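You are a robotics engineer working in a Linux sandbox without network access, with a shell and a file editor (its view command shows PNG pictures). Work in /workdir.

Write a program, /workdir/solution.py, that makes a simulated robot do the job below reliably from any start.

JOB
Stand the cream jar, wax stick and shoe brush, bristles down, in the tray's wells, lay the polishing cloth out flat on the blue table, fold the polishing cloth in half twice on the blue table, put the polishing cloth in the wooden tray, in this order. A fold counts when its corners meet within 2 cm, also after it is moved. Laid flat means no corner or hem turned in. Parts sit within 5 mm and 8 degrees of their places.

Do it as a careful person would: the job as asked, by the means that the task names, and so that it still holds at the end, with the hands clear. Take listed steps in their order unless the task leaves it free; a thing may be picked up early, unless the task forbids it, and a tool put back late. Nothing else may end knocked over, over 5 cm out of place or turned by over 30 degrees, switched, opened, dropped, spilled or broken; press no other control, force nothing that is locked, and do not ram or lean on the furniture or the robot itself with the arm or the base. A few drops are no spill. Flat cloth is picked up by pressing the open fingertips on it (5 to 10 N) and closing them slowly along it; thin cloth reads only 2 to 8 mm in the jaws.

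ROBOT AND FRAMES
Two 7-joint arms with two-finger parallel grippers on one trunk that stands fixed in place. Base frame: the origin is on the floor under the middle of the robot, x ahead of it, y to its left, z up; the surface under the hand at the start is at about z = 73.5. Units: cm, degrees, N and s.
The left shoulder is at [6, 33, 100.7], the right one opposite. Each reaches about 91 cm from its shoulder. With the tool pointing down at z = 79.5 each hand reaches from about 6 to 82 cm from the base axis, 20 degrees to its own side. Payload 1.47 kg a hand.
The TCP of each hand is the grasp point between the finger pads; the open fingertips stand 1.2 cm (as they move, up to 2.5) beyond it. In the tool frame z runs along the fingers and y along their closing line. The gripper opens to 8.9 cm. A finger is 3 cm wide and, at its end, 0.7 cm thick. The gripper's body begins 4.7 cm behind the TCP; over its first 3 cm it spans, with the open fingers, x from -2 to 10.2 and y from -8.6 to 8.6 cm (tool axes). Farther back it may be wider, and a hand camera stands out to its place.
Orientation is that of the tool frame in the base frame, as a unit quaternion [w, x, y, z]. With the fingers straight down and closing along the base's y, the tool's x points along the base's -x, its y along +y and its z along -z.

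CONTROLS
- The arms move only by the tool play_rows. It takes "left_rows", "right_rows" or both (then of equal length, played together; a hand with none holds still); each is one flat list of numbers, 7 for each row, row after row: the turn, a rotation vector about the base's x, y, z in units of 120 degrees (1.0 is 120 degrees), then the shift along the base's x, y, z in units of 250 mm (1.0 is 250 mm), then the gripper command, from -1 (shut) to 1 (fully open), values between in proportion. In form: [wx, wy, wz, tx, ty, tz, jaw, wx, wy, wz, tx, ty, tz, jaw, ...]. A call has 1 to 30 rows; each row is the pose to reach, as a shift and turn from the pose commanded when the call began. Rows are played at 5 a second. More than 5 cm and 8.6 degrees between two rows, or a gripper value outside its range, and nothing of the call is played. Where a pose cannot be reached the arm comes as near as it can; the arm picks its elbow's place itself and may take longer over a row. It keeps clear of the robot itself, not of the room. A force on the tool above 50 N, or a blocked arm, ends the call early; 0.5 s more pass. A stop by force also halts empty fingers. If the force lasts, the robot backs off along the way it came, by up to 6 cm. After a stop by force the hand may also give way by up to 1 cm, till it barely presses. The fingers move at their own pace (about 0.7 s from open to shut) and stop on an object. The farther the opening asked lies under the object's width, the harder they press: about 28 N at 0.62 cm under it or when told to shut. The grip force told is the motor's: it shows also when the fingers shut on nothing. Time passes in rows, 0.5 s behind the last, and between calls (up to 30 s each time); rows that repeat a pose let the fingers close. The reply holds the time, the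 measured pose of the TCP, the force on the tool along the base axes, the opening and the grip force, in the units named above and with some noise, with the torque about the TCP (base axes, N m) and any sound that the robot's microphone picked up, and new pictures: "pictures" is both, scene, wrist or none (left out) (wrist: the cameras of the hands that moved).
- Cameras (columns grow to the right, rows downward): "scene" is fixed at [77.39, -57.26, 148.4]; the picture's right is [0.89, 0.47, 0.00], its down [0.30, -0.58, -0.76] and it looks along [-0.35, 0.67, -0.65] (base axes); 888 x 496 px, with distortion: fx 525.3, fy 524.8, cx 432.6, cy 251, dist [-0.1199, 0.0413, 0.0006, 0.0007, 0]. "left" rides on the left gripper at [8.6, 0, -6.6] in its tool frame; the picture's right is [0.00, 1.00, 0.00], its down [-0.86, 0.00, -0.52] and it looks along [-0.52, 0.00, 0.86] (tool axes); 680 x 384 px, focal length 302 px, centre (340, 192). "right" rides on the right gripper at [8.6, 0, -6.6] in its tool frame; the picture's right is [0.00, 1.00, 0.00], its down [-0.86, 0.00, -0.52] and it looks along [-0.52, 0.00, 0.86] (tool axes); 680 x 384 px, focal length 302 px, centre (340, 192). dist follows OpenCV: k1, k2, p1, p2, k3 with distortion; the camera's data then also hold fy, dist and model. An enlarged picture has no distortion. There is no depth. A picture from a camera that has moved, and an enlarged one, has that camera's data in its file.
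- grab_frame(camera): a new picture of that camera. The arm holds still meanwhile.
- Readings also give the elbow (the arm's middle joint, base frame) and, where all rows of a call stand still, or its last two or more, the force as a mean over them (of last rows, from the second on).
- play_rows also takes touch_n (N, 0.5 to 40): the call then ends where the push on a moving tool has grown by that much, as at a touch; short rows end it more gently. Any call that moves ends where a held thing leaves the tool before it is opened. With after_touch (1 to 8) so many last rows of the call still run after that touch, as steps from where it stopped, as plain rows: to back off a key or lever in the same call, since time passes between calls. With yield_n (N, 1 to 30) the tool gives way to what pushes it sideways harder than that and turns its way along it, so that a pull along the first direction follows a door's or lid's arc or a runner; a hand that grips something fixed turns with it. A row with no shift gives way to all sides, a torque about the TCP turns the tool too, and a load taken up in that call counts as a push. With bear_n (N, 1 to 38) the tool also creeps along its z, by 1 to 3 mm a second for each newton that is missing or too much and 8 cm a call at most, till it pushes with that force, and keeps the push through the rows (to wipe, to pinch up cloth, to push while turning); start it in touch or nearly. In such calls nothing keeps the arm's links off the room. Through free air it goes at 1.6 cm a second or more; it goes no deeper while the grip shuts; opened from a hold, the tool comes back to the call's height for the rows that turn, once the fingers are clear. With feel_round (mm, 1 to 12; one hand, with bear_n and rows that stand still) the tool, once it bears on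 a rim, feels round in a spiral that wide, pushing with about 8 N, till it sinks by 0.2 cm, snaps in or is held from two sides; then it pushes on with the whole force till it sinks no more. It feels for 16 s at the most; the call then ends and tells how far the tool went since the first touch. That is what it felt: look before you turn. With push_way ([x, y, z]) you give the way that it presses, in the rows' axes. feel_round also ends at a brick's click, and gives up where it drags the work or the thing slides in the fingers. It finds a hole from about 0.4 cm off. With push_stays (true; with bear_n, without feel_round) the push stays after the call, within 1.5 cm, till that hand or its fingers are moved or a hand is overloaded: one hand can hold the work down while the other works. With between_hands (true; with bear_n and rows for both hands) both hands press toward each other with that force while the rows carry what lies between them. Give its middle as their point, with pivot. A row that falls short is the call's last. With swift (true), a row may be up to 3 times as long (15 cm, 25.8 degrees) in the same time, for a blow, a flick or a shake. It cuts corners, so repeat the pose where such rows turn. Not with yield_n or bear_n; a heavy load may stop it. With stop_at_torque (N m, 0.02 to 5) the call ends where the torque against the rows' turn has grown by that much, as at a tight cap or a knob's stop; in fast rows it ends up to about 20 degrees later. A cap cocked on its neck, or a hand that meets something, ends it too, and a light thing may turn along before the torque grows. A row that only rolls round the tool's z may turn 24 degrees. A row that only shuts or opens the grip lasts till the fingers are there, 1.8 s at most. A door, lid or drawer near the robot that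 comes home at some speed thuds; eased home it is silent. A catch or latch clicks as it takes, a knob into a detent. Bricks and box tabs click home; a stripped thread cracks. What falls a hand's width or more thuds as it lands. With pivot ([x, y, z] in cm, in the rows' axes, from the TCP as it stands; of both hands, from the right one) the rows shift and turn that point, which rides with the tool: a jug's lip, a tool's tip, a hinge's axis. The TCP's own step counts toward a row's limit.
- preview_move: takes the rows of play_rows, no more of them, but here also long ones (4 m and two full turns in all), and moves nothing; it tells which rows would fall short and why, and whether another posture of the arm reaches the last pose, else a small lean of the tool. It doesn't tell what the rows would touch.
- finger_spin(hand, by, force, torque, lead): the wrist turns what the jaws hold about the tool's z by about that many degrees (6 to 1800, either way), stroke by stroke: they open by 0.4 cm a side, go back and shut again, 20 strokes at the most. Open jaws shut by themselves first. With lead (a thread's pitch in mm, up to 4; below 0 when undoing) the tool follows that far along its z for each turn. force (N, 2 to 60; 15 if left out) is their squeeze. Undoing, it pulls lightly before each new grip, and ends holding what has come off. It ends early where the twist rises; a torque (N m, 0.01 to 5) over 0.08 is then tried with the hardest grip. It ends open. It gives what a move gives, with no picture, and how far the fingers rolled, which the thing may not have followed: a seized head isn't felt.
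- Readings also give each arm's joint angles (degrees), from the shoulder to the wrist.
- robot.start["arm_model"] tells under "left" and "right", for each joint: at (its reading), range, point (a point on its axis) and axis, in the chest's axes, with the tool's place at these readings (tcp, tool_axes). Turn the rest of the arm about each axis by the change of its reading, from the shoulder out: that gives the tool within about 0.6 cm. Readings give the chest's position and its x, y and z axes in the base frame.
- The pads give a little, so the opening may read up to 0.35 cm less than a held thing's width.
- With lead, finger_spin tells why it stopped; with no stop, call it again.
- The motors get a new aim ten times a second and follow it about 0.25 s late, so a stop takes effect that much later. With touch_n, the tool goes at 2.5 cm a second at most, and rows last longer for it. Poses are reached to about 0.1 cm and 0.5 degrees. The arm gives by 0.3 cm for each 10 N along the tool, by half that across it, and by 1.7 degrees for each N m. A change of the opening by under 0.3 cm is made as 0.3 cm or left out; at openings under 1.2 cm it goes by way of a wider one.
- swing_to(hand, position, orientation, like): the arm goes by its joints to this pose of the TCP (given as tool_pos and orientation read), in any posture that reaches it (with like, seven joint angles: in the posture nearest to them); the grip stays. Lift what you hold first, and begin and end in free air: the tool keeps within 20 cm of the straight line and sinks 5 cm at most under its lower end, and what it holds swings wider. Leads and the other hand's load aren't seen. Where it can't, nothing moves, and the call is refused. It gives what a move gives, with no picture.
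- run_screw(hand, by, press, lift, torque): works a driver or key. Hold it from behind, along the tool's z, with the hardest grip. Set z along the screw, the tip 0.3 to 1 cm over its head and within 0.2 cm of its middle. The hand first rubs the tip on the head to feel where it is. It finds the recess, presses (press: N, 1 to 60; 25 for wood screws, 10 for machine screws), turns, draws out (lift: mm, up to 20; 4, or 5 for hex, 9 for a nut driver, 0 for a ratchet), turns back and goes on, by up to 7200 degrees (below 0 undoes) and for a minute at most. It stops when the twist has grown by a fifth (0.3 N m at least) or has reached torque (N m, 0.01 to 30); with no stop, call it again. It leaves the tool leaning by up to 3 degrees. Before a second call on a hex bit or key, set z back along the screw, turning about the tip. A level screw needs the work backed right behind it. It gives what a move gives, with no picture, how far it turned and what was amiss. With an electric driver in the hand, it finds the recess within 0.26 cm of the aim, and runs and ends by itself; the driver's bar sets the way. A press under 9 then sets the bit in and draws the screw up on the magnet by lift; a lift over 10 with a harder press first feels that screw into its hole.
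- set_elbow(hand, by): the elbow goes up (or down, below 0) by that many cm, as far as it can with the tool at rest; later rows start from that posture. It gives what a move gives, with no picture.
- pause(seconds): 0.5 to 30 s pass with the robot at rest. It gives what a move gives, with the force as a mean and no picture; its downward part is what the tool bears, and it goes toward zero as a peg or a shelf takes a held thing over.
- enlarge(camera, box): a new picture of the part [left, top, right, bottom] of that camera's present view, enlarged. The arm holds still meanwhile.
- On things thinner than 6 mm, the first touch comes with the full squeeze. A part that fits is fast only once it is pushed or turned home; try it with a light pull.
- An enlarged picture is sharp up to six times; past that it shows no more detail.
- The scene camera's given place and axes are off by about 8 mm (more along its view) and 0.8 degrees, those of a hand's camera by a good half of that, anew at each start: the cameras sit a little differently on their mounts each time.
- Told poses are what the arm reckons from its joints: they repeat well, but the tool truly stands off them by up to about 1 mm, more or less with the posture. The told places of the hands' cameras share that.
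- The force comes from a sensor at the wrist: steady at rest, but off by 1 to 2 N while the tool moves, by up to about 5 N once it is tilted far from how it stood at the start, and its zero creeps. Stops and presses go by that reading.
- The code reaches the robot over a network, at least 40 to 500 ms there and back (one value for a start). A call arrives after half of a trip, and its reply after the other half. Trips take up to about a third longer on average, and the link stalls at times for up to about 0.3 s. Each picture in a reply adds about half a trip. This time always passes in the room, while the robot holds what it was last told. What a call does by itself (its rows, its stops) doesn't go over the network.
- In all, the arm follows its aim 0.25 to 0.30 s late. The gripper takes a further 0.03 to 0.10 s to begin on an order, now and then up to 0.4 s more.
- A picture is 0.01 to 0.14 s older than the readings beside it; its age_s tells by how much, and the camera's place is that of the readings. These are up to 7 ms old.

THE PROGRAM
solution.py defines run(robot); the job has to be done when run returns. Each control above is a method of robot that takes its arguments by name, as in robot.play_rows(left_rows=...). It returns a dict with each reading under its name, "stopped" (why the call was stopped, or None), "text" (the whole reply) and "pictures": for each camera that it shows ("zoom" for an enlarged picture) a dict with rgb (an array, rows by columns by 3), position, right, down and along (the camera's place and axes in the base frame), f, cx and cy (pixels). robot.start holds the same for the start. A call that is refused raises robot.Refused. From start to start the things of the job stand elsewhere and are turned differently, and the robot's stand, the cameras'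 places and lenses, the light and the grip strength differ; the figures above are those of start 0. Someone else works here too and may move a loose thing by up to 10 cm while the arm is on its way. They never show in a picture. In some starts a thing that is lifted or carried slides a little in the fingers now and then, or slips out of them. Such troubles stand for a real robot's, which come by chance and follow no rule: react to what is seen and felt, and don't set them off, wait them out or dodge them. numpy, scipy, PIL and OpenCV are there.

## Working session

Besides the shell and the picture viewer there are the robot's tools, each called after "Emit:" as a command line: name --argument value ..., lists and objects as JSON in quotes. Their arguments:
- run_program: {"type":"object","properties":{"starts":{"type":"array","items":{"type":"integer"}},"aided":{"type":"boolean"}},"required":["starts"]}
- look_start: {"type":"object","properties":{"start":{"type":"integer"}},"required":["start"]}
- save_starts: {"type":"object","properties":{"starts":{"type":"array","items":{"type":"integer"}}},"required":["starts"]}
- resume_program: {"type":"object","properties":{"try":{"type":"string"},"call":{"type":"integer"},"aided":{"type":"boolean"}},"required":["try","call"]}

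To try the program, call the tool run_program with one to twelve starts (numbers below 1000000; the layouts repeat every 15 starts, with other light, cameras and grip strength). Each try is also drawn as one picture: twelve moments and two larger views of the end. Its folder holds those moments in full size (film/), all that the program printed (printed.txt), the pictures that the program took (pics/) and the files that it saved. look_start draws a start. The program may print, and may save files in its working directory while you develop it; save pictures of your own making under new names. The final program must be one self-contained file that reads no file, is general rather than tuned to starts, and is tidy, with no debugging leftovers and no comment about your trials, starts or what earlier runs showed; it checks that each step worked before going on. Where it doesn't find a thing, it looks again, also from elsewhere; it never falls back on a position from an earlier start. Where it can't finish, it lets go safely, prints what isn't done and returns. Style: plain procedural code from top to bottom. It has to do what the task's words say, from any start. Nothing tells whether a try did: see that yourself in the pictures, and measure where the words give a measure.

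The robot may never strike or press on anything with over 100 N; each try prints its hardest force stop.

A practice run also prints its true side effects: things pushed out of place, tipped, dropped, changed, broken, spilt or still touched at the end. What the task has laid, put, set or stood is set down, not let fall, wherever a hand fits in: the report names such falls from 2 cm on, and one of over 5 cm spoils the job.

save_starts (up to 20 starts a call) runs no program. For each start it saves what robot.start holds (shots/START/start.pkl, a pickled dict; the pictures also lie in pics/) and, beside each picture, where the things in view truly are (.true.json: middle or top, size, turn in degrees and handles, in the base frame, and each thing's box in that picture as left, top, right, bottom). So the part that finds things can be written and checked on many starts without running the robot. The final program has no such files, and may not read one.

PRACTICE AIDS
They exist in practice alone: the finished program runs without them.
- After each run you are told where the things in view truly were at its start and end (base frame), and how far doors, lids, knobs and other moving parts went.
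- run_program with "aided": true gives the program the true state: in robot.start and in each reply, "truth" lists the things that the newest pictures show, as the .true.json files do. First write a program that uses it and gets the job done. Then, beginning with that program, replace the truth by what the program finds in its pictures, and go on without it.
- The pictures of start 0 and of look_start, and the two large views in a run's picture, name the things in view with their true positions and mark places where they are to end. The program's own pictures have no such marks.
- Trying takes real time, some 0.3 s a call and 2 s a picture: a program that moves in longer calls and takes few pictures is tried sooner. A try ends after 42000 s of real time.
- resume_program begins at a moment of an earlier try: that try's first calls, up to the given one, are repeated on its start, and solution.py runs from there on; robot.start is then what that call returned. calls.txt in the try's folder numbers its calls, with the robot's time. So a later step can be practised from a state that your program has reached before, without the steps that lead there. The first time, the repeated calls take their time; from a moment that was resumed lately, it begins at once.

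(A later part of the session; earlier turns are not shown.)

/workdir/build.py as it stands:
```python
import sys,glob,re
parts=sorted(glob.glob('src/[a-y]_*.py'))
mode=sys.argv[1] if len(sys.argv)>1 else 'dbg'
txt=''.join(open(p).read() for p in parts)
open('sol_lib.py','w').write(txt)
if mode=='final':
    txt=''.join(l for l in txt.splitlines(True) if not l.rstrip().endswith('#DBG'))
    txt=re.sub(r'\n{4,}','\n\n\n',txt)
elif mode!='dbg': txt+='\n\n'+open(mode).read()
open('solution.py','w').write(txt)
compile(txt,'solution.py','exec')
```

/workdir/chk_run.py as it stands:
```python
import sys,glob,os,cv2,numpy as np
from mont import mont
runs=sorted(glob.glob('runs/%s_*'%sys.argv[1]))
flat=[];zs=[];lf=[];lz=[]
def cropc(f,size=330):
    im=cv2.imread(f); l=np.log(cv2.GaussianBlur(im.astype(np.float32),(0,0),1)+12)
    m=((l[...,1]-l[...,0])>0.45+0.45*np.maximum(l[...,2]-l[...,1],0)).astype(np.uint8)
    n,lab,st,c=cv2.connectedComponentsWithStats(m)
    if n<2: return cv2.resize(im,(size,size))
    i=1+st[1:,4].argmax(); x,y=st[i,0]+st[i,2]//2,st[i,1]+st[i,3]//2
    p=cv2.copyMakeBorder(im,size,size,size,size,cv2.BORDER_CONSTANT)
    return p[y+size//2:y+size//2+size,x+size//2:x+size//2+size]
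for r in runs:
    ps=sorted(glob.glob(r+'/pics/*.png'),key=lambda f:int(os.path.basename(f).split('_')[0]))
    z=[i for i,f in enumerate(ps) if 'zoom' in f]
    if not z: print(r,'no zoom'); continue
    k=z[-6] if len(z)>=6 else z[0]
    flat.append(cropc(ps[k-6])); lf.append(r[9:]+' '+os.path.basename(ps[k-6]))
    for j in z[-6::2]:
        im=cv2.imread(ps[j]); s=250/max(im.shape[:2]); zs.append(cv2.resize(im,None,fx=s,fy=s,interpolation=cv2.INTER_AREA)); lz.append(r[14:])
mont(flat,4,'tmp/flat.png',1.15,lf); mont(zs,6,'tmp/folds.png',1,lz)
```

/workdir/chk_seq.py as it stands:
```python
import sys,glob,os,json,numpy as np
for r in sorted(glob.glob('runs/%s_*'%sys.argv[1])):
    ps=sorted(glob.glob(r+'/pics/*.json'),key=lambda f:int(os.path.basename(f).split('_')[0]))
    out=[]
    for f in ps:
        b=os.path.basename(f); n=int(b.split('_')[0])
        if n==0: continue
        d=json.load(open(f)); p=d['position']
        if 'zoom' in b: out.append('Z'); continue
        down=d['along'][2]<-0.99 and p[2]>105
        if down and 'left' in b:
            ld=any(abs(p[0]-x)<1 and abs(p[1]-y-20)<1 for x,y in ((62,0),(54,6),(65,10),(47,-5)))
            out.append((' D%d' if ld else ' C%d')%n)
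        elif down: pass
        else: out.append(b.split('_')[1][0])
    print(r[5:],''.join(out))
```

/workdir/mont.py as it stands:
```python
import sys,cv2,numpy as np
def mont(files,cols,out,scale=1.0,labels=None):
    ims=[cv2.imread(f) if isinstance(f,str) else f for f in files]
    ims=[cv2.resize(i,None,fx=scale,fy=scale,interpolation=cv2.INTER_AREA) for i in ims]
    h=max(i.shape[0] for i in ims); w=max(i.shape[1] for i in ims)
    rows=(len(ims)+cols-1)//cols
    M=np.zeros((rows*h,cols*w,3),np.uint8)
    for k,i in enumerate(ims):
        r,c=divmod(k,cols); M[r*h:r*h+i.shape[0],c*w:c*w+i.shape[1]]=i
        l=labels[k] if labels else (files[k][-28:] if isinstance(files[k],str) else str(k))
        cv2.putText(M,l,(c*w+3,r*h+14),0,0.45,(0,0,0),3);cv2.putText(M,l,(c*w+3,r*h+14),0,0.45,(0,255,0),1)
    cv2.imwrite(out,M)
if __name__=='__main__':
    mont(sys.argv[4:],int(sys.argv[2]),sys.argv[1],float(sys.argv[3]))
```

```bash
cd /workdir && cat src/f_fold.py; ls; ls tries 2>/dev/null | tail -15
```

```text
# ---------------------------------------------------------------- folding and stowing
# Both hands carry a crease or an end of the cloth, and lay it down with that part leading.
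# Stations: how far the fingertips are short of the goal, how high, and their tilt.
# On the way to the first fold: the share of that way that is left, and the height.

LIFT_CREASE = [(1.0, 7.0), (0.5, 13.0), (0.2, 17.0)]
FIRST_FOLD = [(21.5, 17.0, 0.0), (21.5, 13.8, 0.0), (11.5, 11.8, 14.0), (8.0, 9.8, 20.0), (5.0, 6.8, 26.0),
              (2.0, 2.5, 32.0), (0.0, 1.2, 32.0)]
LIFT_END = [(0.5, 5.0, 0.0), (2.0, 12.5, 0.0), (-3.0, 12.5, 0.0)]
SECOND_FOLD = [(12.0, 12.5, 0.0), (8.0, 10.7, 12.0), (4.0, 7.3, 22.0), (1.1, 3.6, 22.0), (0.0, 1.4, 22.0)]
LIFT_SQUARE = [(-2.0, 6.0, 0.0), (-7.0, 13.0, 0.0), (-9.0, 21.0, 0.0)]
INTO_BAY = [(14.0, 21.0, 0.0), (14.0, 15.0, 0.0), (13.0, 12.5, 4.0), (8.0, 8.0, 11.0), (2.5, 3.6, 18.0),
            (0.0, 2.2, 18.0)]
HANDS_APART, SLIDE_WIDTH, EDGE_WIDTH, OVERHANG, BITE, OVERLAP = 11.4, 8.0, 4.5, 1.35, 2.35, 0.25
EDGE_TILTS = (32.0, 26.0, 19.0)


def midlines(corners):
    middles = (corners + np.roll(corners, 1, 0)) / 2
    return sorted([middles[[0, 2]], middles[[1, 3]]], key=lambda ends: length(ends[0] - ends[1]))


def near_and_far(line, forward=0.0):
    """The middles of the folded cloth's two ends that follow each other most nearly in this direction."""
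    short, long = midlines(box_of(line))
    axes = [long] if length(long[0] - long[1]) > 0.75 * CLOTH_SIZE else [short, long]
    return max((ends[::k] for ends in axes for k in (1, -1)), key=lambda ends: unit(ends[1] - ends[0]) @ way(forward))


def is_folded(line, times):
    """Whether this is the outline of the cloth folded in half so many times, edge on edge."""
    if line is None or not times:
        return line is not None and is_flat(line, 0.6)
    short, long = (length(a - b) for a, b in midlines(box_of(line)))
    note('folded?', times, short, long, area(line), dists()); zooms(line)  #DBG
    if times == 1:
        return 13.8 < short < 15.9 and 28.5 < long < 31.4 and area(line) > 395
    return 12.5 < short and long < 16.6 and area(line) > 165


def is_neat(line, times, leeway):
    """Whether the cloth is folded so many times to a rectangle, with no layer that both cameras see astray."""
    note('neat?', leeway, line is not None and [shows_stray_layer(close_up(hand, line), line, leeway) for hand in HANDS])  #DBG
    if not is_folded(line, times) or cdist(line, outline(box_of(line), 0.2)[0]).min(1).max() > leeway - 0.5:
        return False
    return not all(shows_stray_layer(picture, line, leeway) for picture in [close_up(hand, line) for hand in HANDS])
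def zooms(line):  #DBG
    if S.get('zoomed') == S['calls']: return  #DBG
    Z = []  #DBG
    for p in S['pictures']:  #DBG
        u = project(p, np.c_[line, np.full(len(line), S['z'] + 0.5)]); a, b = np.maximum(u.min(0) - 12, 0), np.minimum(u.max(0) + 12, [679, 383])  #DBG
        try: Z.append(S['robot'].enlarge(camera=p['hand'], box=[int(v) for v in (*a, *b)])['pictures']['zoom'])  #DBG
        except S['robot'].Refused: pass  #DBG
    S['zoomed'] = S['calls']; dump('see', pictures=S['pictures'], line=line, truth=cloth_truth(), zooms=[dict(z) for z in Z])  #DBG
def dists():  #DBG
    c = np.array(cloth_truth()[0]) if cloth_truth() else np.zeros((4, 3))  #DBG
    return 'DIST', [round(float(length(c[i] - c[j])), 1) for i, j in ((0, 1), (1, 2), (2, 3), (3, 0), (0, 2), (1, 3))]  #DBG


def laying_paths(stations, goal, forward, gap, headings):
    """The hands' paths when they lay what they hold at the goal, the left hand lying across from the right one."""
    across = way(forward + 90.0) * np.sign(way(forward)[0])
    return {hand: [tip_pose(hand, goal - back * way(forward) + SIDE[hand] * gap / 2 * across, height,
                            headings[hand], -tilt * way(forward)) for back, height, tilt in stations]
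            for hand in HANDS}


def facing(turn=0.0):
    """Headings at which the hands stand closest together, with their cameras outward."""
    return {hand: turn + SIDE[hand] * 90.0 for hand in HANDS}


def carry_cloth(paths, step):
    """Take the held cloth along these paths; tells whether both hands still hold it."""
    if move(paths, step=step, settle=2) or min(map(opening, HANDS)) < EMPTY:
        put_cloth_down(HANDS)
        return False
    snap('carried'); note(dists())  #DBG
    return True


def draw_off(forward):
    """Open the tilted fingers, draw them out from under the cloth and bring the hands up and apart."""
    set_jaws(dict.fromkeys(HANDS, 2.5), wait=1)
    paths = {hand: [reaching(hand, *shifted(pose_now(hand), np.append(3.5 * way(forward), 1.0)), spare=0.3)]
             for hand in HANDS}
    move(paths, step=0.8, settle=0)
    for hand in HANDS:
        apart = np.append(5.0 * unit(tcp(hand) - tcp(OTHER[hand]))[:2], 0.0)
        clear = reaching(hand, *shifted(paths[hand][0], np.append(way(forward), 5.0)))
        paths[hand] = [clear, reaching(hand, clear[0] + apart + 4.0 * UP, clear[1])]
    move(paths, step=2.0, settle=0)


def creases(line, forward):
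    """The flat cloth's midlines: the turn that brings each square to this direction, its middle and its length.

    A cloth that lies a little askew folds with its layers offset along the crease.  The midline comes first
    whose offset makes up for the outer layer's longer way round the second fold.
    """
    corners = line[cdist(square_of(line), line).argmin(1)]
    diagonal = angle_of(max(corners[:2] - corners[2:], key=length))
    options = [(nearest_turn(forward + 90.0 - angle_of(a - b), 0.0), (a + b) / 2, length(a - b))
               for ends in midlines(corners) for a, b in (ends, ends[::-1])]
    return sorted(options, key=lambda own: abs(own[0]) + 90.0 * (way(2 * (diagonal + own[0] - forward))[1] < 0))


def first_fold(line):
    """Pinch the flat cloth at both ends of a midline, lift it till the halves hang together and lay them down."""
    forward, goal = 65.0, np.array([S["edge"] + 22.0, lane() + 6.0])
    heading, start = forward - 90.0, goal - FIRST_FOLD[0][0] * way(forward)
    for turn, middle, span in creases(line, forward):
        gap = span - 4.0
        laying = laying_paths(FIRST_FOLD, goal, forward, gap, dict.fromkeys(HANDS, heading))
        grasps = {hand: pinch_pose(middle - SIDE[hand] * gap / 2 * way(heading - turn), heading - turn) for hand in HANDS}
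        lifting = [(start + share * (middle - start), height, heading - share * turn) for share, height in LIFT_CREASE]
        paths = {hand: [tip_pose(hand, spot - SIDE[hand] * gap / 2 * way(own), height, own)
                        for spot, height, own in lifting] + laying[hand] for hand in HANDS}
        note('crease', turn, middle, span)  #DBG
        if reachable({hand: [*approach(hand, hover_over(hand, own), 10.0), own, *paths[hand]]
                      for hand, own in grasps.items()}):
            break
    else:
        return
    if not hover(grasps, line, PINCH_WIDTH):
        return
    pinch(grasps, 0.45, (0.0, 0.0))
    if not all(ONE_LAYER <= opening(hand) < WEDGED for hand in HANDS):
        release(HANDS)
    elif carry_cloth({hand: own[:len(LIFT_CREASE) + 1] for hand, own in paths.items()}, 2.0) \
            and carry_cloth(laying, 1.5):
        draw_off(forward)


def edge_place():
    """Where the cloth's near end is seen to jut over the table's edge: as far between the arms as the tray allows."""
    return np.array([S["edge"] - OVERHANG - 0.5, np.clip(-3.0, lane() - 11.8, lane() + 11.8)])


def slide_to_edge(line, forward, nudge=None):
    """Press the fingertips on the middle of the folded cloth, and turn and slide it to the table's near edge.

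    With a nudge it goes just so far along x.  Tells whether the cloth was there to be slid.
    """
    near, far = near_and_far(line, forward)
    middle, goal, turn = (near + far) / 2, edge_place() + [length(far - near) / 2, 0.0], -angle_of(far - near)
    goal[0] = goal[0] if nudge is None else middle[0] + nudge
    press = pinch_pose(middle, outward("right", middle) - turn / 2, width=SLIDE_WIDTH)
    park("left")
    if not hover({"right": press}, line, SLIDE_WIDTH):
        return False
    come_down({"right": press})
    height = tcp("right")[2] - S["z"] - 0.2
    roomy = [middle[0], np.clip(middle[1], lane() - 7.0, lane() + 7.0)] if abs(turn) > 10 else middle
    go("right", *[pose(at_height(spot, height), press[1] + share * turn)
                  for spot, share in ((middle, 0.0), (roomy, 0.1), (roomy, 0.9), (goal, 1.0))], step=0.5, settle=2)
    note('slid', force("right"), nudge, turn)  #DBG
    go("right", raised("right", 8.0), step=1.0, settle=0)
    return True


def look_at_end(line):
    """Bring the hands over the cloth's jutting end; gives the point of that end under each, or None."""
    near, far = near_and_far(line)
    note('at edge?', near, far, angle_of(far - near), S["edge"], lane())  #DBG
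    if (np.abs(near - edge_place()) > [0.9, 1.5]).any() or abs(angle_of(far - near)) > 3.5:
        return None
    ys = {hand: near[1] + SIDE[hand] * HANDS_APART / 2 for hand in HANDS}
    travel({hand: edge_pose(hand, at_height((S["edge"] + 2.5, y), 5.0), 0.0, EDGE_WIDTH) for hand, y in ys.items()},
           dict.fromkeys(HANDS, EDGE_WIDTH), height=10.0)
    pictures = {hand: take_picture(hand) for hand in HANDS}
    dump('end', pictures=list(pictures.values()), line=line, truth=cloth_truth())  #DBG
    if has_moved(line, pictures["left"]):
        return None
    rough, across = near[0] + 0.5, np.arange(-1.5, 1.5, 0.1)
    return {hand: np.array([edge_near(pictures[hand], rough, y + across, reaches=(18, 5)) or rough, y])
            for hand, y in ys.items()}


def bring_to_edge(line, times, forward=0.0):
    """Slide the folded cloth till its end juts rightly over the edge; gives its outline and that end, or None."""
    for attempt in range(6):
        ends = None if forward else look_at_end(line)
        nudge = ends and S["edge"] - OVERHANG - np.mean([end[0] for end in ends.values()])
        note('ends', ends, nudge)  #DBG
        if ends and abs(nudge) < 0.2 + 0.05 * attempt:
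            return line, ends
        forward = 0.0 if slide_to_edge(line, forward, nudge) else forward
        line = see_cloth()
        if not is_folded(line, times):
            break
    return None


def edge_pose(hand, tip, tilt, width):
    """The pose with the inner fingertip resting on this point and, by the tilt, the outer one lower down."""
    turned = SIDE[hand] * 90.0, (tilt, 0.0)
    return pose(tip - tool_axes(*turned) @ [0.0, SIDE[hand] * width / 2, tip_length(width)], *turned)


def roll_jaws(tips, stages):
    """Take each hand's jaws through its stages of tilt and opening, with the inner fingertip at rest."""
    rows = {}
    for hand, own in stages.items():
        steps = np.vstack([np.linspace(a, b, 6)[1:] for a, b in zip(own, own[1:])] + [own[-1]] * 2)
        rows[hand] = rows_to(hand, [edge_pose(hand, tips[hand], *step) for step in steps], steps[:, 1])
        S["width"][hand] = own[-1][1]
    play(rows)


def edge_tilt(hand, tip):
    """The steepest tilt that the arm manages over this point, so that its outer finger gets well under the cloth."""
    return next((tilt for tilt in EDGE_TILTS[:-1] if reachable({hand: [edge_pose(hand, tip, tilt + 2.0, EDGE_WIDTH)]})),
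                EDGE_TILTS[-1])


def leaves_layer(hand, tip):
    """Whether the hand's camera shows cloth still jutting out beside the jaws that have lifted its end."""
    picture = take_picture(hand)
    beside = map_points(tip[:2] - 3.0, tip[:2] + [-0.5 - opening(hand) / 2, 3.0], 0.05, 0.0)
    yellow = sample(hues(picture)[1], project(picture, beside)) - S["cast"][hand][1]
    note('flap', hand, 0.05 ** 2 * np.sum(yellow > 0.4))  #DBG
    return 0.05 ** 2 * np.sum(yellow > 0.4) > 0.7


def take_at_edge(ends, least, most):
    """Pin the cloth inside the table's edge and roll its jutting end up into the jaws.

    Tells whether the jaws and the cameras then show all layers held; else it lets go.
    """
    tips = {hand: at_height((max(x + BITE, S["edge"] + 0.7), y), 0.0) for hand, (x, y) in ends.items()}
    tilts = {hand: edge_tilt(hand, tip) for hand, tip in tips.items()}
    grasps = {hand: edge_pose(hand, tips[hand], tilts[hand], EDGE_WIDTH) for hand in HANDS}
    if not move({hand: [shifted(own, 4.0 * UP)] for hand, own in grasps.items()}, step=1.0, settle=0):
        come_down(grasps)
    note('arms', tilts, *[(S['now'][h + '_joint angles'], S['now'][h + '_elbow']) for h in HANDS])  #DBG
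    if all(length(tcp(hand) - own[0]) < 1.4 for hand, own in grasps.items()):
        tips = {hand: at_height(tips[hand], tcp(hand)[2] - grasps[hand][0][2]) for hand in HANDS}
        roll_jaws(tips, {hand: [(tilts[hand], EDGE_WIDTH), (tilts[hand], tip[0] - ends[hand][0] - 0.25),
                                (0.0, tip[0] - S["edge"] + 0.3), (0.0, 0.0)] for hand, tip in tips.items()})
        note('closed', *[(opening(h), force(h), S['now'][h + '_grip_force']) for h in grasps])  #DBG
        move({hand: [shifted(pose_now(hand), 1.5 * UP)] for hand in HANDS}, step=0.5, settle=2)
        note('lifted', *[(opening(h), force(h), S['now'][h + '_grip_force']) for h in grasps])  #DBG
        dump('bit', pictures=[take_picture(h) for h in HANDS], truth=cloth_truth(), tips=tips)  #DBG
        if all(least[hand] <= opening(hand) < most and not leaves_layer(hand, tips[hand]) for hand in HANDS):
            return True
        roll_jaws(tips, dict.fromkeys(HANDS, [(0.0, 0.0), (0.0, 0.0), (0.0, EDGE_WIDTH)]))
    move({hand: [pose(at_height(tcp(hand), 9.0), SIDE[hand] * 90.0)] for hand in HANDS}, step=1.0, settle=0)
    return False


def take_end(line, times, forward=0.0):
    """Get all layers of the folded cloth's rear end into the jaws; gives its last outline and the place held, or None."""
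    least, most = (((ONE_LAYER, TWO_LAYERS), FOUR_LAYERS), ((FOUR_LAYERS, 0.3), WEDGED))[times - 1]
    for attempt in range(3):
        at_edge = is_folded(line, times) and bring_to_edge(line, times, 0.0 if attempt else forward)
        if not at_edge:
            break
        line, ends = at_edge
        if take_at_edge(ends, dict(zip(HANDS, np.array(least) - 0.02 * attempt)), most):
            return line, sum(ends.values()) / 2 + [BITE, 0.0]
        line = see_cloth()
    return None


def end_paths(stations, goal, forward=0.0):
    """The paths of the hands that hold an end of the folded cloth."""
    return laying_paths(stations, goal, forward, HANDS_APART, facing(nearest_turn(forward, 0.0, 180.0)))


def far_end():
    """The middle of the held strip's far end, as it lies on the table; or None."""
    pictures = [take_picture(hand) for hand in HANDS]
    line = cloth_outline(pictures, 0.3)
    dump('far', pictures=pictures, line=line, truth=cloth_truth())  #DBG
    if line is None or not 12.0 < line[:, 0].max() - tcp("left")[0] < 20.0:
        return None
    short = line[:, 0].max() - line[:, 0]
    y = np.percentile(line[(short > 2.0) & (short < 6.0), 1], [25, 75]).mean()
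    end = line[(short < 3.0) & (np.abs(line[:, 1] - y) < 6.0), 0]
    note('far end', np.median(end), y, cloth_truth())  #DBG
    return np.array([np.median(end), y]) if len(end) else None


def second_fold(line, held):
    """Lift the strip's held end, see where its far end then lies and lay the one on the other; tells if it got there."""
    near, far = near_and_far(line)
    if not carry_cloth(end_paths(LIFT_END, held), 1.5):
        return False
    end = far_end()
    end = held + [19.0, 0.0] if end is None else end
    lying = angle_of(end - held)
    goal, forward = end - (BITE - OVERLAP) * way(lying), lying + angle_of(far - near)
    if not carry_cloth(end_paths(SECOND_FOLD, goal, forward), 1.2):
        return False
    set_jaws(dict.fromkeys(HANDS, 2.5), wait=1)
    for station, gap, step in (((-4.0, 1.1, 0.0), 0.0, 0.6), ((-4.0, 7.0, 0.0), 0.0, 2.0), ((0.0, 12.0, 0.0), 10.0, 3.0)):
        move(laying_paths([station], goal, forward, HANDS_APART + gap, facing(forward)), step=step, settle=0)
    return True


def into_bay(stations):
    return end_paths(stations, on_tray(BAY_MIDDLE + [-4.8, 0.0])[:2], S["tray"][2] + 180.0)


def stow(held):
    """Lift the folded cloth by its held end, see where the tray is and lay it in the bay; tells if it got there."""
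    if not (carry_cloth(end_paths(LIFT_SQUARE, held), 2.0) and carry_cloth(into_bay(INTO_BAY[:1]), 2.0)):
        return False
    pictures = [take_picture(hand) for hand in HANDS]
    dump('hang', pictures=pictures)  #DBG
    for picture in pictures:
        picture["clear"] &= ~ndimage.binary_dilation(colours(picture)["cloth"], iterations=6)
    refresh_tray(pictures)
    if not carry_cloth(into_bay(INTO_BAY), 1.5):
        return False
    set_jaws(dict.fromkeys(HANDS, 2.5), wait=1)
    move(into_bay([(-0.5, 1.9, 0.0)]), step=0.6, widths=dict.fromkeys(HANDS, EDGE_WIDTH))
    move(into_bay([(-0.5, 8.0, 0.0)]), step=1.0, settle=0)
    return True
bite.py
build.py
chk_lays.py
chk_run.py
chk_seq.py
cu.py
dev.py
ed.py
exp.py
f1.py
f2.py
f3.py
gap.py
ih.sh
jut.py
land.py
lg.sh
mont.py
old
pics
ply.py
ply2.py
pm.py
recon.py
runs
seg.sh
shots
sol_lib.py
solution.py
src
st.py
start0
t_arm.py
t_b8.py
t_br.py
t_cal.py
t_cal2.py
t_cal3.py
t_cal4.py
t_ch.py
t_cl.py
t_cn.py
t_col.py
t_d.py
t_dg.py
t_dw.py
t_e.py
t_edge.py
t_f.py
t_fl.py
t_ft.py
t_ft2.py
t_ft3.py
t_ft4.py
t_g.py
t_h.py
t_i.py
t_it.py
t_it2.py
t_j.py
t_jar.py
t_k.py
t_l.py
t_lb.py
t_lb2.py
t_lb3.py
t_m.py
t_mg.py
t_ov.py
t_p.py
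t_pl.py
t_plan.py
t_r.py
t_s.py
t_se.py
t_se2.py
t_se3.py
t_sm.py
t_st.py
t_w.py
t_x.py
t_y.py
t_z.py
t_z2.py
t_z3.py
t_z4.py
t_z5.py
t_z6.py
tmp
v.py
v10.py
v11.py
v12.py
v2.py
v3.py
v4.py
v5.py
v6.py
v7.py
v8.py
v9.py
vf.py
x1.py
x_fold1.py
x_head.py
xl3.py
xl4.py
xl5.py
xl6.py
xl7.py
xlib.py
xlib2.py
```

```bash
cd /workdir && python3 chk_run.py 099; python3 chk_seq.py 099; ls runs | tail -13; cat runs/099_start149/calls.txt | sed -n 205,240p | cut -c1-200; grep -n "def over_tray" -A12 src/b_vision.py; grep -n "def over_bay" -A6 src/b_vision.py; grep -n "def clearance" -A25 src/*.py
```

```text
099_start140  D4rllrr D29lllll D54lllll D79lllll C102l C126l C148l C169 C172l C196l C218l C240l C260l C279 C281ZZr C294lrlrlr C321 C323ZZr C338lrr C352lrlrlr C379 C384 C386ZZ
099_start141  D5rllrr D30lll D50 D55lllll D79r D92lllll D114lll D130l D137rll D159ll D177llllll C200l C222l C244l C265l C286r C301l C319l C340l C360l C381l C401l C422l C442l C459 C462ZZr C474lrlrlr C501 C503ZZr C518lrr C531lrlrlr C558 C562 C564ZZ
099_start142  D4rllrr D29lllll D53lllll D79lllll C102l C126l C146l C169l C192l C214l C236l C250l C273l C293l C315l C332 C334ZZr C348lrlrlr C374 C376ZZr C391lrr C406lrlrlr C433 C437 C439ZZ
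099_start143  D5rllrr D30lllll D54lllll D78ll D97lllll C119r C140r C160l C183l C205l C227l C249l C271l C292l C315l C335l C355l C376l C393 C395ZZr C408lrlrlr C435 C437ZZr C452lrr C465lrlrlr C492 C496 C498ZZ
099_start144  D7rllrr D32lllll D57lllll D83lllll C106l C129l C152l C175l C198l C218l C237 C239ZZr C253lrlrlr C279 C281ZZr C297lrr C312lrlrlr C339 C343 C345ZZ
099_start145  D5rllrr D30lllll D55lllll D88lllll C111r C131l C154l C178l C220l C242l C264r C279l C301l C321l C339 C341ZZr C355lrlrlr C382 C384ZZr C399lrr C413lrlrlr C440 C444 C446ZZ
099_start146  D4rllrr D29lllll D53lllll D78lllll C101l C126l C149l C172r C203l C225l C247l C268l C289l C310l C328 C330ZZr C343lrlrlr C370 C372ZZr C387r C397lrr C412lr C431lrr C444lrlrlr C472 C476 C478ZZ
099_start147  D4rllrr D29lll D50lllll D75lllll D98lllll C121l C145l C168l C190l C214l C236l C264l C282 C284ZZr C297lrlrlr C325 C327ZZr C342lrr C356lrlrlr C383 C387 C389ZZ
099_start148  D4rllrr D29lllll D54lllll D80lllll C103l C127l C150l C173l C197l C219l C241l C262l C283l C301 C303ZZr C316lrlrlr C343 C345ZZ C351l C369l C390l C410l C431l C451l C468 C470ZZr C483lrlrlr C510 C512ZZr C527lrr C540lrlrlr C567 C571 C573ZZ
099_start149  D4rllrr D34lllll D59lllll D86lllll C110l C118l C138l C161l C184l C207l C229l C251r C265 C269l C291r C309l C331l C352l C373l C395l C424l C444 C446ZZr C460lrr C475lrlrlr C502 C506l C524l C542l C560l C580l C600l C614l C634l C654l C675l C695l C712 C714ZZr C728lrr C743lrlrlr C769 C771ZZr C785lrr C798lr C816lrr C831lrlrlrlrlrlrlrlrlrlrlrlrlrlrlrlrlrlrlrlrlrlrlrlrlrlrlrlrlrlrlrlrlrlrlrlrlrlrlrlrlrlrlrlrlrlrlrlrlrlrlrlrlrlrlrlrlrlrlrlrlrlrlrlrlrlrlrlrlrlrlrlrlrlrlrlrlrlrlrlrlrlrlrlrlrlrlrlrlrlrlrlrlrlrlrlrlrlrlrlrlrlrlrlrlrlrlrlrlrlrlrlrlrlrlrlrlrlrlrlrlrlrlr
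099_start150  D5rllrr D30lllll D56lllll D82lllll C105r C127l C151l C174l C196l C217l C235 C237ZZr C251lrlrlr C279 C281ZZr C296lrr C310lrlrlr C338 C342 C344ZZ
099_start151  D4rllrr D29lllll D55lllll D81lll D101lllll C123r C143l C167l C189l C209 C211ZZr C224lrlrlr C252 C254ZZr C268lrr C282lrlrlr C310 C314 C316ZZ
098_start139
099_start140
099_start141
099_start142
099_start143
099_start144
099_start145
099_start146
099_start147
099_start148
099_start149
099_start150
099_start151
205 468.6 s play_rows
206 470.1 s play_rows
207 472.6 s play_rows
208 473.9 s swing_to
209 474.3 s grab_frame
210 474.9 s grab_frame
211 475.5 s preview_move
212 479.4 s play_rows
213 479.8 s grab_frame
214 483.3 s play_rows
215 485.6 s play_rows
216 487.9 s play_rows
217 490.6 s play_rows
218 497.5 s play_rows
219 499.4 s play_rows
220 501.7 s play_rows
221 505.2 s play_rows
222 505.6 s grab_frame
223 506.1 s grab_frame
224 509.1 s play_rows
225 510.7 s swing_to
226 511.0 s grab_frame
227 511.6 s grab_frame
228 513.1 s preview_move
229 516.2 s play_rows
230 516.6 s grab_frame
231 520.9 s play_rows
232 522.6 s play_rows
233 524.5 s play_rows
234 527.6 s play_rows
235 529.4 s play_rows
236 531.5 s play_rows
237 535.7 s play_rows
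238 541.0 s play_rows
239 548.1 s play_rows
240 549.8 s play_rows
367:def over_tray(points, margin=0.0, middle=(0.0, 0.0), size=TRAY_SIZE):
368-    local = (np.asarray(points)[..., :2] - S["tray"][:2]) @ about(UP, S["tray"][2])[:2, :2]
369-    return (np.abs(local - middle) < np.array(size) / 2 + margin).all(-1)
370-
371-
372-def over_bay(points, margin=0.0):
373-    return over_tray(points, margin, BAY_MIDDLE, BAY_SIZE)
374-
375-
376-def over_table(points, margin=0.0):
377-    xy = np.asarray(points)[..., :2]
378-    return ((xy > S["table"][0] - margin) & (xy < S["table"][1] + margin)).all(-1)
379-
372:def over_bay(points, margin=0.0):
373-    return over_tray(points, margin, BAY_MIDDLE, BAY_SIZE)
374-
375-
376-def over_table(points, margin=0.0):
377-    xy = np.asarray(points)[..., :2]
378-    return ((xy > S["table"][0] - margin) & (xy < S["table"][1] + margin)).all(-1)
src/c_items.py:94:def clearance(points, name):
src/c_items.py-95-    """The least room that these points have from the tray, the other things and the surroundings."""
src/c_items.py-96-    gaps = [gap_to(other, frame, points) for other, frame in S["frames"].items() if other != name]
src/c_items.py-97-    floor = points[:, 2] - S["z"] - TRAY_HEIGHT * (over_tray(points, 0.4) & ~over_bay(points, -0.5))
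src/c_items.py-98-    return min(np.min(gap) for gap in [*gaps, floor + 0.6, -np.max(intrusions(points), 0)])
src/c_items.py-99-
src/c_items.py-100-
src/c_items.py-101-def in_cloth(points, pictures):
src/c_items.py-102-    """Which points lie before the cloth in all pictures that show them, and so may lie in it."""
src/c_items.py-103-    inside, seen = points[:, 2] < S["z"] + 9.0, False
src/c_items.py-104-    for picture in pictures:
src/c_items.py-105-        pixels = project(picture, points)
src/c_items.py-106-        shown = sample(picture["clear"], pixels) > 0.5
src/c_items.py-107-        inside = inside & (~shown | (sample(colours(picture)["cloth"], pixels) > 0.3))
src/c_items.py-108-        seen = seen | shown
src/c_items.py-109-    return inside & seen
src/c_items.py-110-
src/c_items.py-111-
src/c_items.py-112-# ---------------------------------------------------------------- standing the things in the wells
src/c_items.py-113-# A hold is a thing's frame in the axes of the tool that grips it.
src/c_items.py-114-
src/c_items.py-115-def well_frame(name):
src/c_items.py-116-    return on_tray(WELLS[name], TRAY_FLOOR), about(UP, S["tray"][2] + 90.0)
src/c_items.py-117-
src/c_items.py-118-
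src/c_items.py-119-def hold_of(frame, hand_pose):
```

View /workdir/tmp/flat.png

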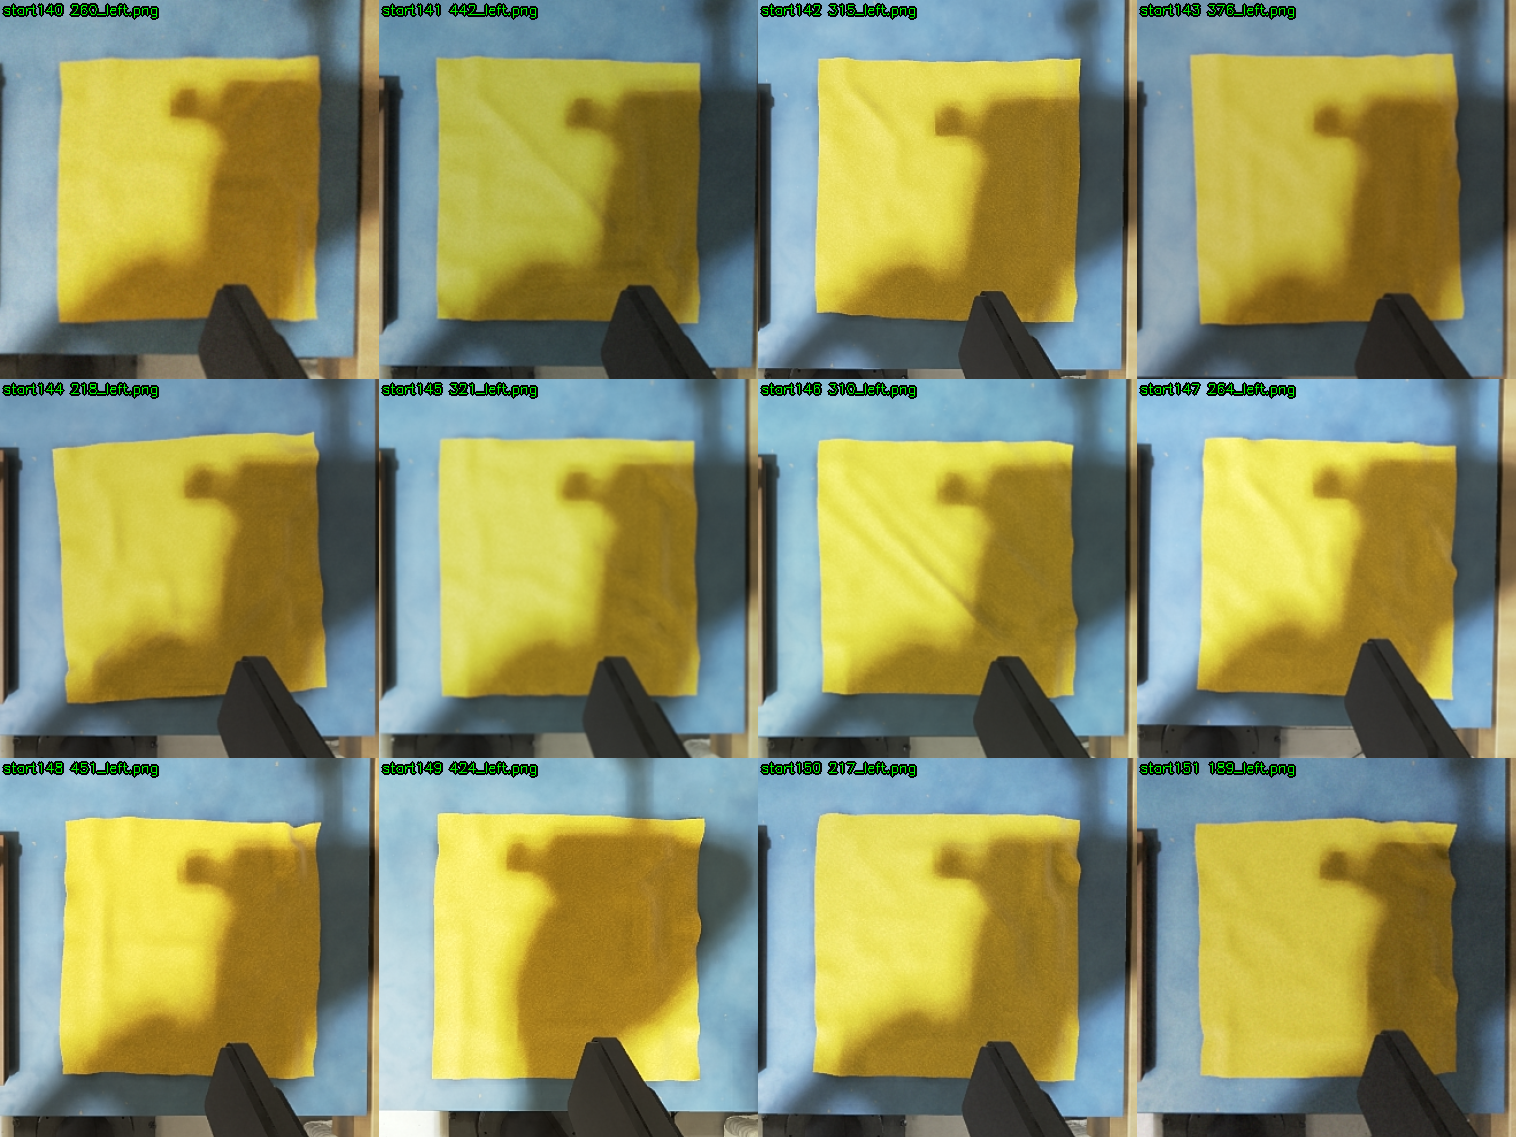

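View /workdir/tmp/folds.png

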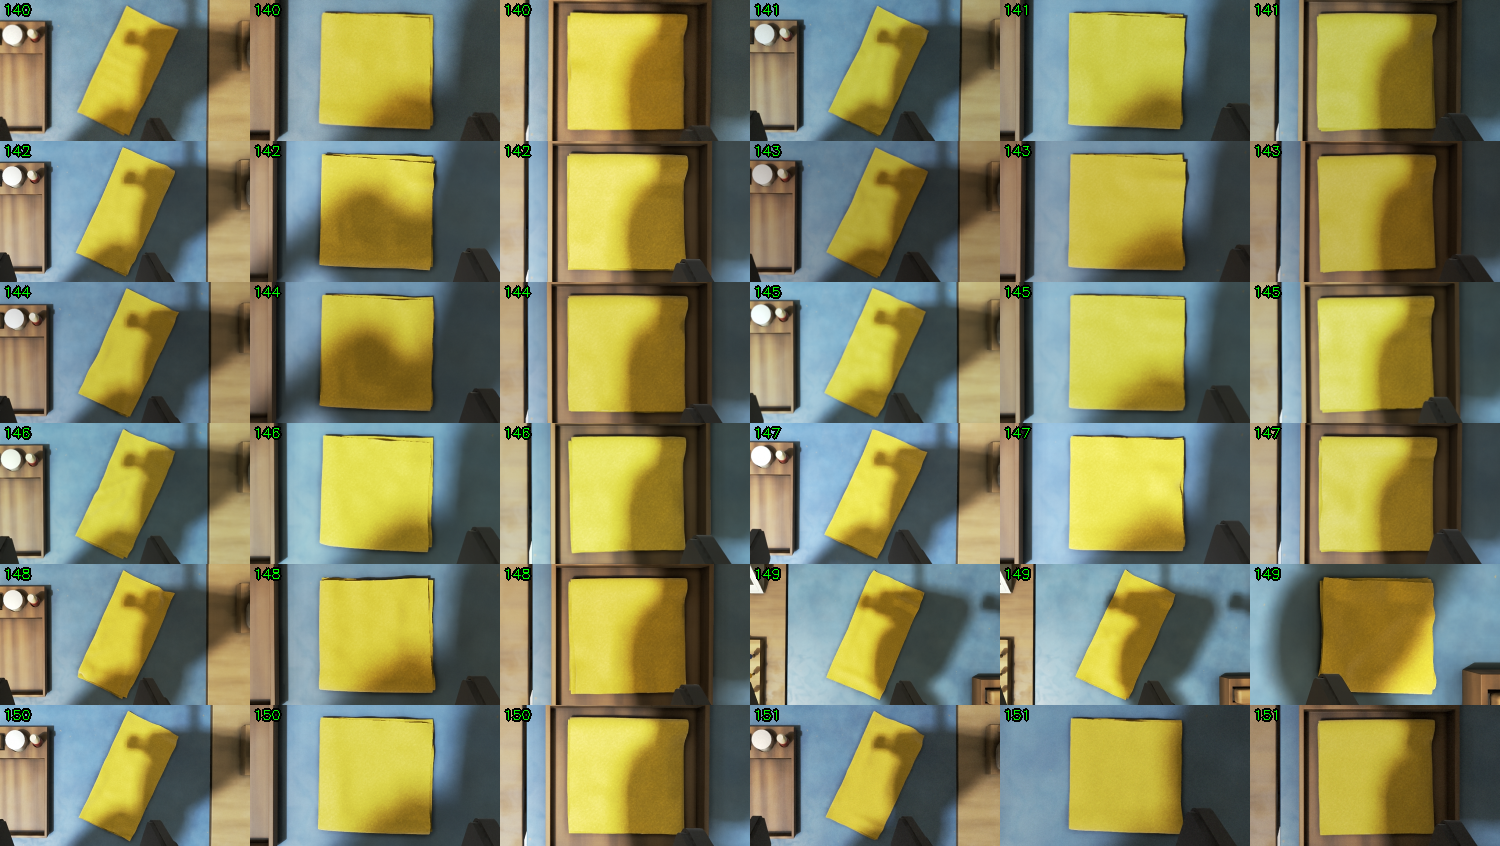

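```bash
cd /workdir && cat > solution.py <<'EOF'
import numpy as np
def show(tag, r):
    print(tag, r['t'], *[(np.round(r[h+'_tool_pos'],1).tolist(), np.round(r[h+'_ft_force'],1).tolist(), r[h+'_grip_width']) for h in ('left','right')])
def snap(robot, tag):
    r = robot.grab_frame(camera='scene')
    for t in r.get('truth', []):
        if t['name']=='polishing cloth': print(tag, t.get('own_corners'), t.get('top_z'))
def run(robot):
    show('start', robot.start)
    snap(robot,'a')
    robot.grab_frame(camera='left'); robot.grab_frame(camera='right')
    j = 2*4/8.89-1
    rows = [v for k in (1,2,3,4,5,6,6) for v in (0,0,0,0,0,k*0.95/25,j)]
    r = robot.play_rows(left_rows=rows, right_rows=rows, pictures='none'); show('up', r)
    snap(robot,'b')
    robot.grab_frame(camera='left'); robot.grab_frame(camera='right')
    rows = [v for k in (4,8,12,16,20,20) for v in (0,0,0,0,0,k/25,1)]
    r = robot.play_rows(left_rows=rows, right_rows=rows, pictures='none'); show('up', r)
    snap(robot,'c')
EOF
```

```text
(no output)
```

Emit:
resume_program --try "099_start149" --call 218 --aided true

```text
start 149: the program ran to its end; ended at 506 s after 9 calls; force stops 0; side effects: care cloth is still touched; picture: runs/100_start149/film.png
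truly, at the start (base frame, cm): shoe brush middle [73.4, 25.8, 75.2], turned -177.0 degrees; cream jar middle [74.3, 32.4, 75.5], turned 174.0 degrees; wax stick middle [66.2, -4.9, 76.4], turned 50.0 degrees; polishing cloth middle [75.0, 0.0, 75.8], its own corners [[72.2, 10.0, 73.6], [72.5, -1.1, 73.6], [84.3, -7.2, 75.3], [70.6, 2.5, 73.7]], 17% lying open; blue table top [59.0, 5.5, 73.5], turned 0.0 degrees; wooden tray top [48.5, 25.0, 74.1], turned -90.0 degrees; ninth strap end middle [58.6, -33.8, 82.3], turned to 125.0 degrees (shut 0.0, open 125.0); guide plate middle [29.0, 64.5, 75.3], turned -90.0 degrees; top plate middle [37.2, 64.5, 75.8], turned -90.0 degrees; medium punch middle [33.2, 49.0, 76.5], turned -90.0 degrees; eighth strap end middle [58.6, -40.2, 82.3], turned to 125.0 degrees (shut 0.0, open 125.0); medium punch middle [37.6, 49.0, 76.5], turned -90.0 degrees; small punch middle [35.4, 45.0, 76.5], turned -90.0 degrees; moulded upper middle [61.2, -37.1, 78.1], turned 0.0 degrees; large punch middle [42.0, 49.0, 76.5], turned -90.0 degrees; small punch middle [39.8, 45.0, 76.5], turned -90.0 degrees
truly, at the end (base frame, cm): shoe brush middle [61.9, 29.8, 75.8], turned -90.0 degrees; cream jar middle [61.8, 21.9, 76.1], turned 173.0 degrees; wax stick middle [61.7, 17.1, 77.0], turned -40.0 degrees; polishing cloth middle [55.2, -6.4, 93.7], its own corners [[62.2, -3.5, 86.5], [50.3, 4.5, 84.5], [52.4, -9.3, 80.1], [68.4, -19.5, 96.8]], 31% lying open; blue table top [59.0, 5.5, 73.5], turned 0.0 degrees; wooden tray top [48.5, 25.0, 74.1], turned -90.0 degrees; third strap end middle [67.0, -33.7, 82.2], turned to 125.0 degrees (shut 0.0, open 125.0); fourth strap end middle [68.9, -36.2, 82.2], turned to 125.0 degrees (shut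 0.0, open 125.0); ninth strap end middle [58.6, -33.8, 82.3], turned to 125.0 degrees (shut 0.0, open 125.0); fifth strap end middle [67.5, -38.8, 82.2], turned to 125.0 degrees (shut 0.0, open 125.0); sixth strap end middle [65.4, -40.2, 82.2], turned to 125.0 degrees (shut 0.0, open 125.0); seventh strap end middle [62.9, -40.6, 82.2], turned to 125.0 degrees (shut 0.0, open 125.0); eighth strap end middle [58.6, -40.2, 82.3], turned to 125.0 degrees (shut 0.0, open 125.0); moulded upper middle [61.2, -37.1, 78.1], turned 0.0 degrees; toe rest middle [60.3, -37.0, 75.3], turned 0.0 degrees; filled outsole middle [78.0, -41.0, 74.2], turned -90.0 degrees
truly, parts that move: ninth strap end turns from 0 (shut) to 125 (open) degrees: 125 at the start, 125 to 125 on the way, 125 at the end; eighth strap end turns from 0 (shut) to 125 (open) degrees: 125 at the start, 125 to 125 on the way, 125 at the end; seventh strap end turns from 0 (shut) to 125 (open) degrees: 125 at the start, 125 to 125 on the way, 125 at the end; sixth strap end turns from 0 (shut) to 125 (open) degrees: 125 at the start, 125 to 125 on the way, 125 at the end; fifth strap end turns from 0 (shut) to 125 (open) degrees: 125 at the start, 125 to 125 on the way, 125 at the end; window handle turns from 0 (shut) to 90 (open) degrees: 0 at the start, 0 to 0 on the way, 0 at the end; third strap end turns from 0 (shut) to 125 (open) degrees: 125 at the start, 125 to 125 on the way, 125 at the end; fourth strap end turns from 0 (shut) to 125 (open) degrees: 125 at the start, 125 to 125 on the way, 125 at the end
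start 497.5 ([53.2, -6.3, 76.1], [5.5, -4.3, 22.7], 2.16) ([69.7, -19.5, 76.2], [-11.3, 8.6, 8.3], 2.16)
a [[69.4, 4.1, 73.6], [40.2, 6.0, 73.7], [44.0, -23.2, 73.6], [69.9, -22.7, 76.2]] 76.2
up 501.5 ([52.3, -5.6, 79.7], [2.4, -1.6, 0.3], 4.0) ([70.1, -20.5, 81.6], [-1.3, 1.2, -0.2], 4.03)
b [[69.0, 2.9, 73.6], [40.2, 6.5, 73.7], [43.1, -22.2, 73.6], [69.9, -21.2, 75.7]] 79.7
up 505.3 ([52.4, -5.6, 99.8], [2.2, -1.9, 0.4], 8.93) ([70.2, -20.5, 101.6], [-1.4, 1.6, -0.2], 8.87)
c [[62.2, -3.2, 86.5], [49.4, 2.5, 83.9], [52.5, -9.7, 80.2], [68.3, -19.5, 96.8]] 100.8
```

```bash
cd /workdir && cp solution.py tmp/probe1.py && python3 build.py final && md5sum solution.py
```

```text
de5af9f5db7dc55f03ba83871792cbbd  solution.py
```

```bash
cd /workdir && ls runs/100_start149/pics | grep png | tail -12; python3 mont.py tmp/a.png 3 0.6 $(ls runs/100_start149/pics/*.png | tail -7)
```

```text
263_scene.png
264_left.png
265_right.png
267_scene.png
268_left.png
269_right.png
271_scene.png
```

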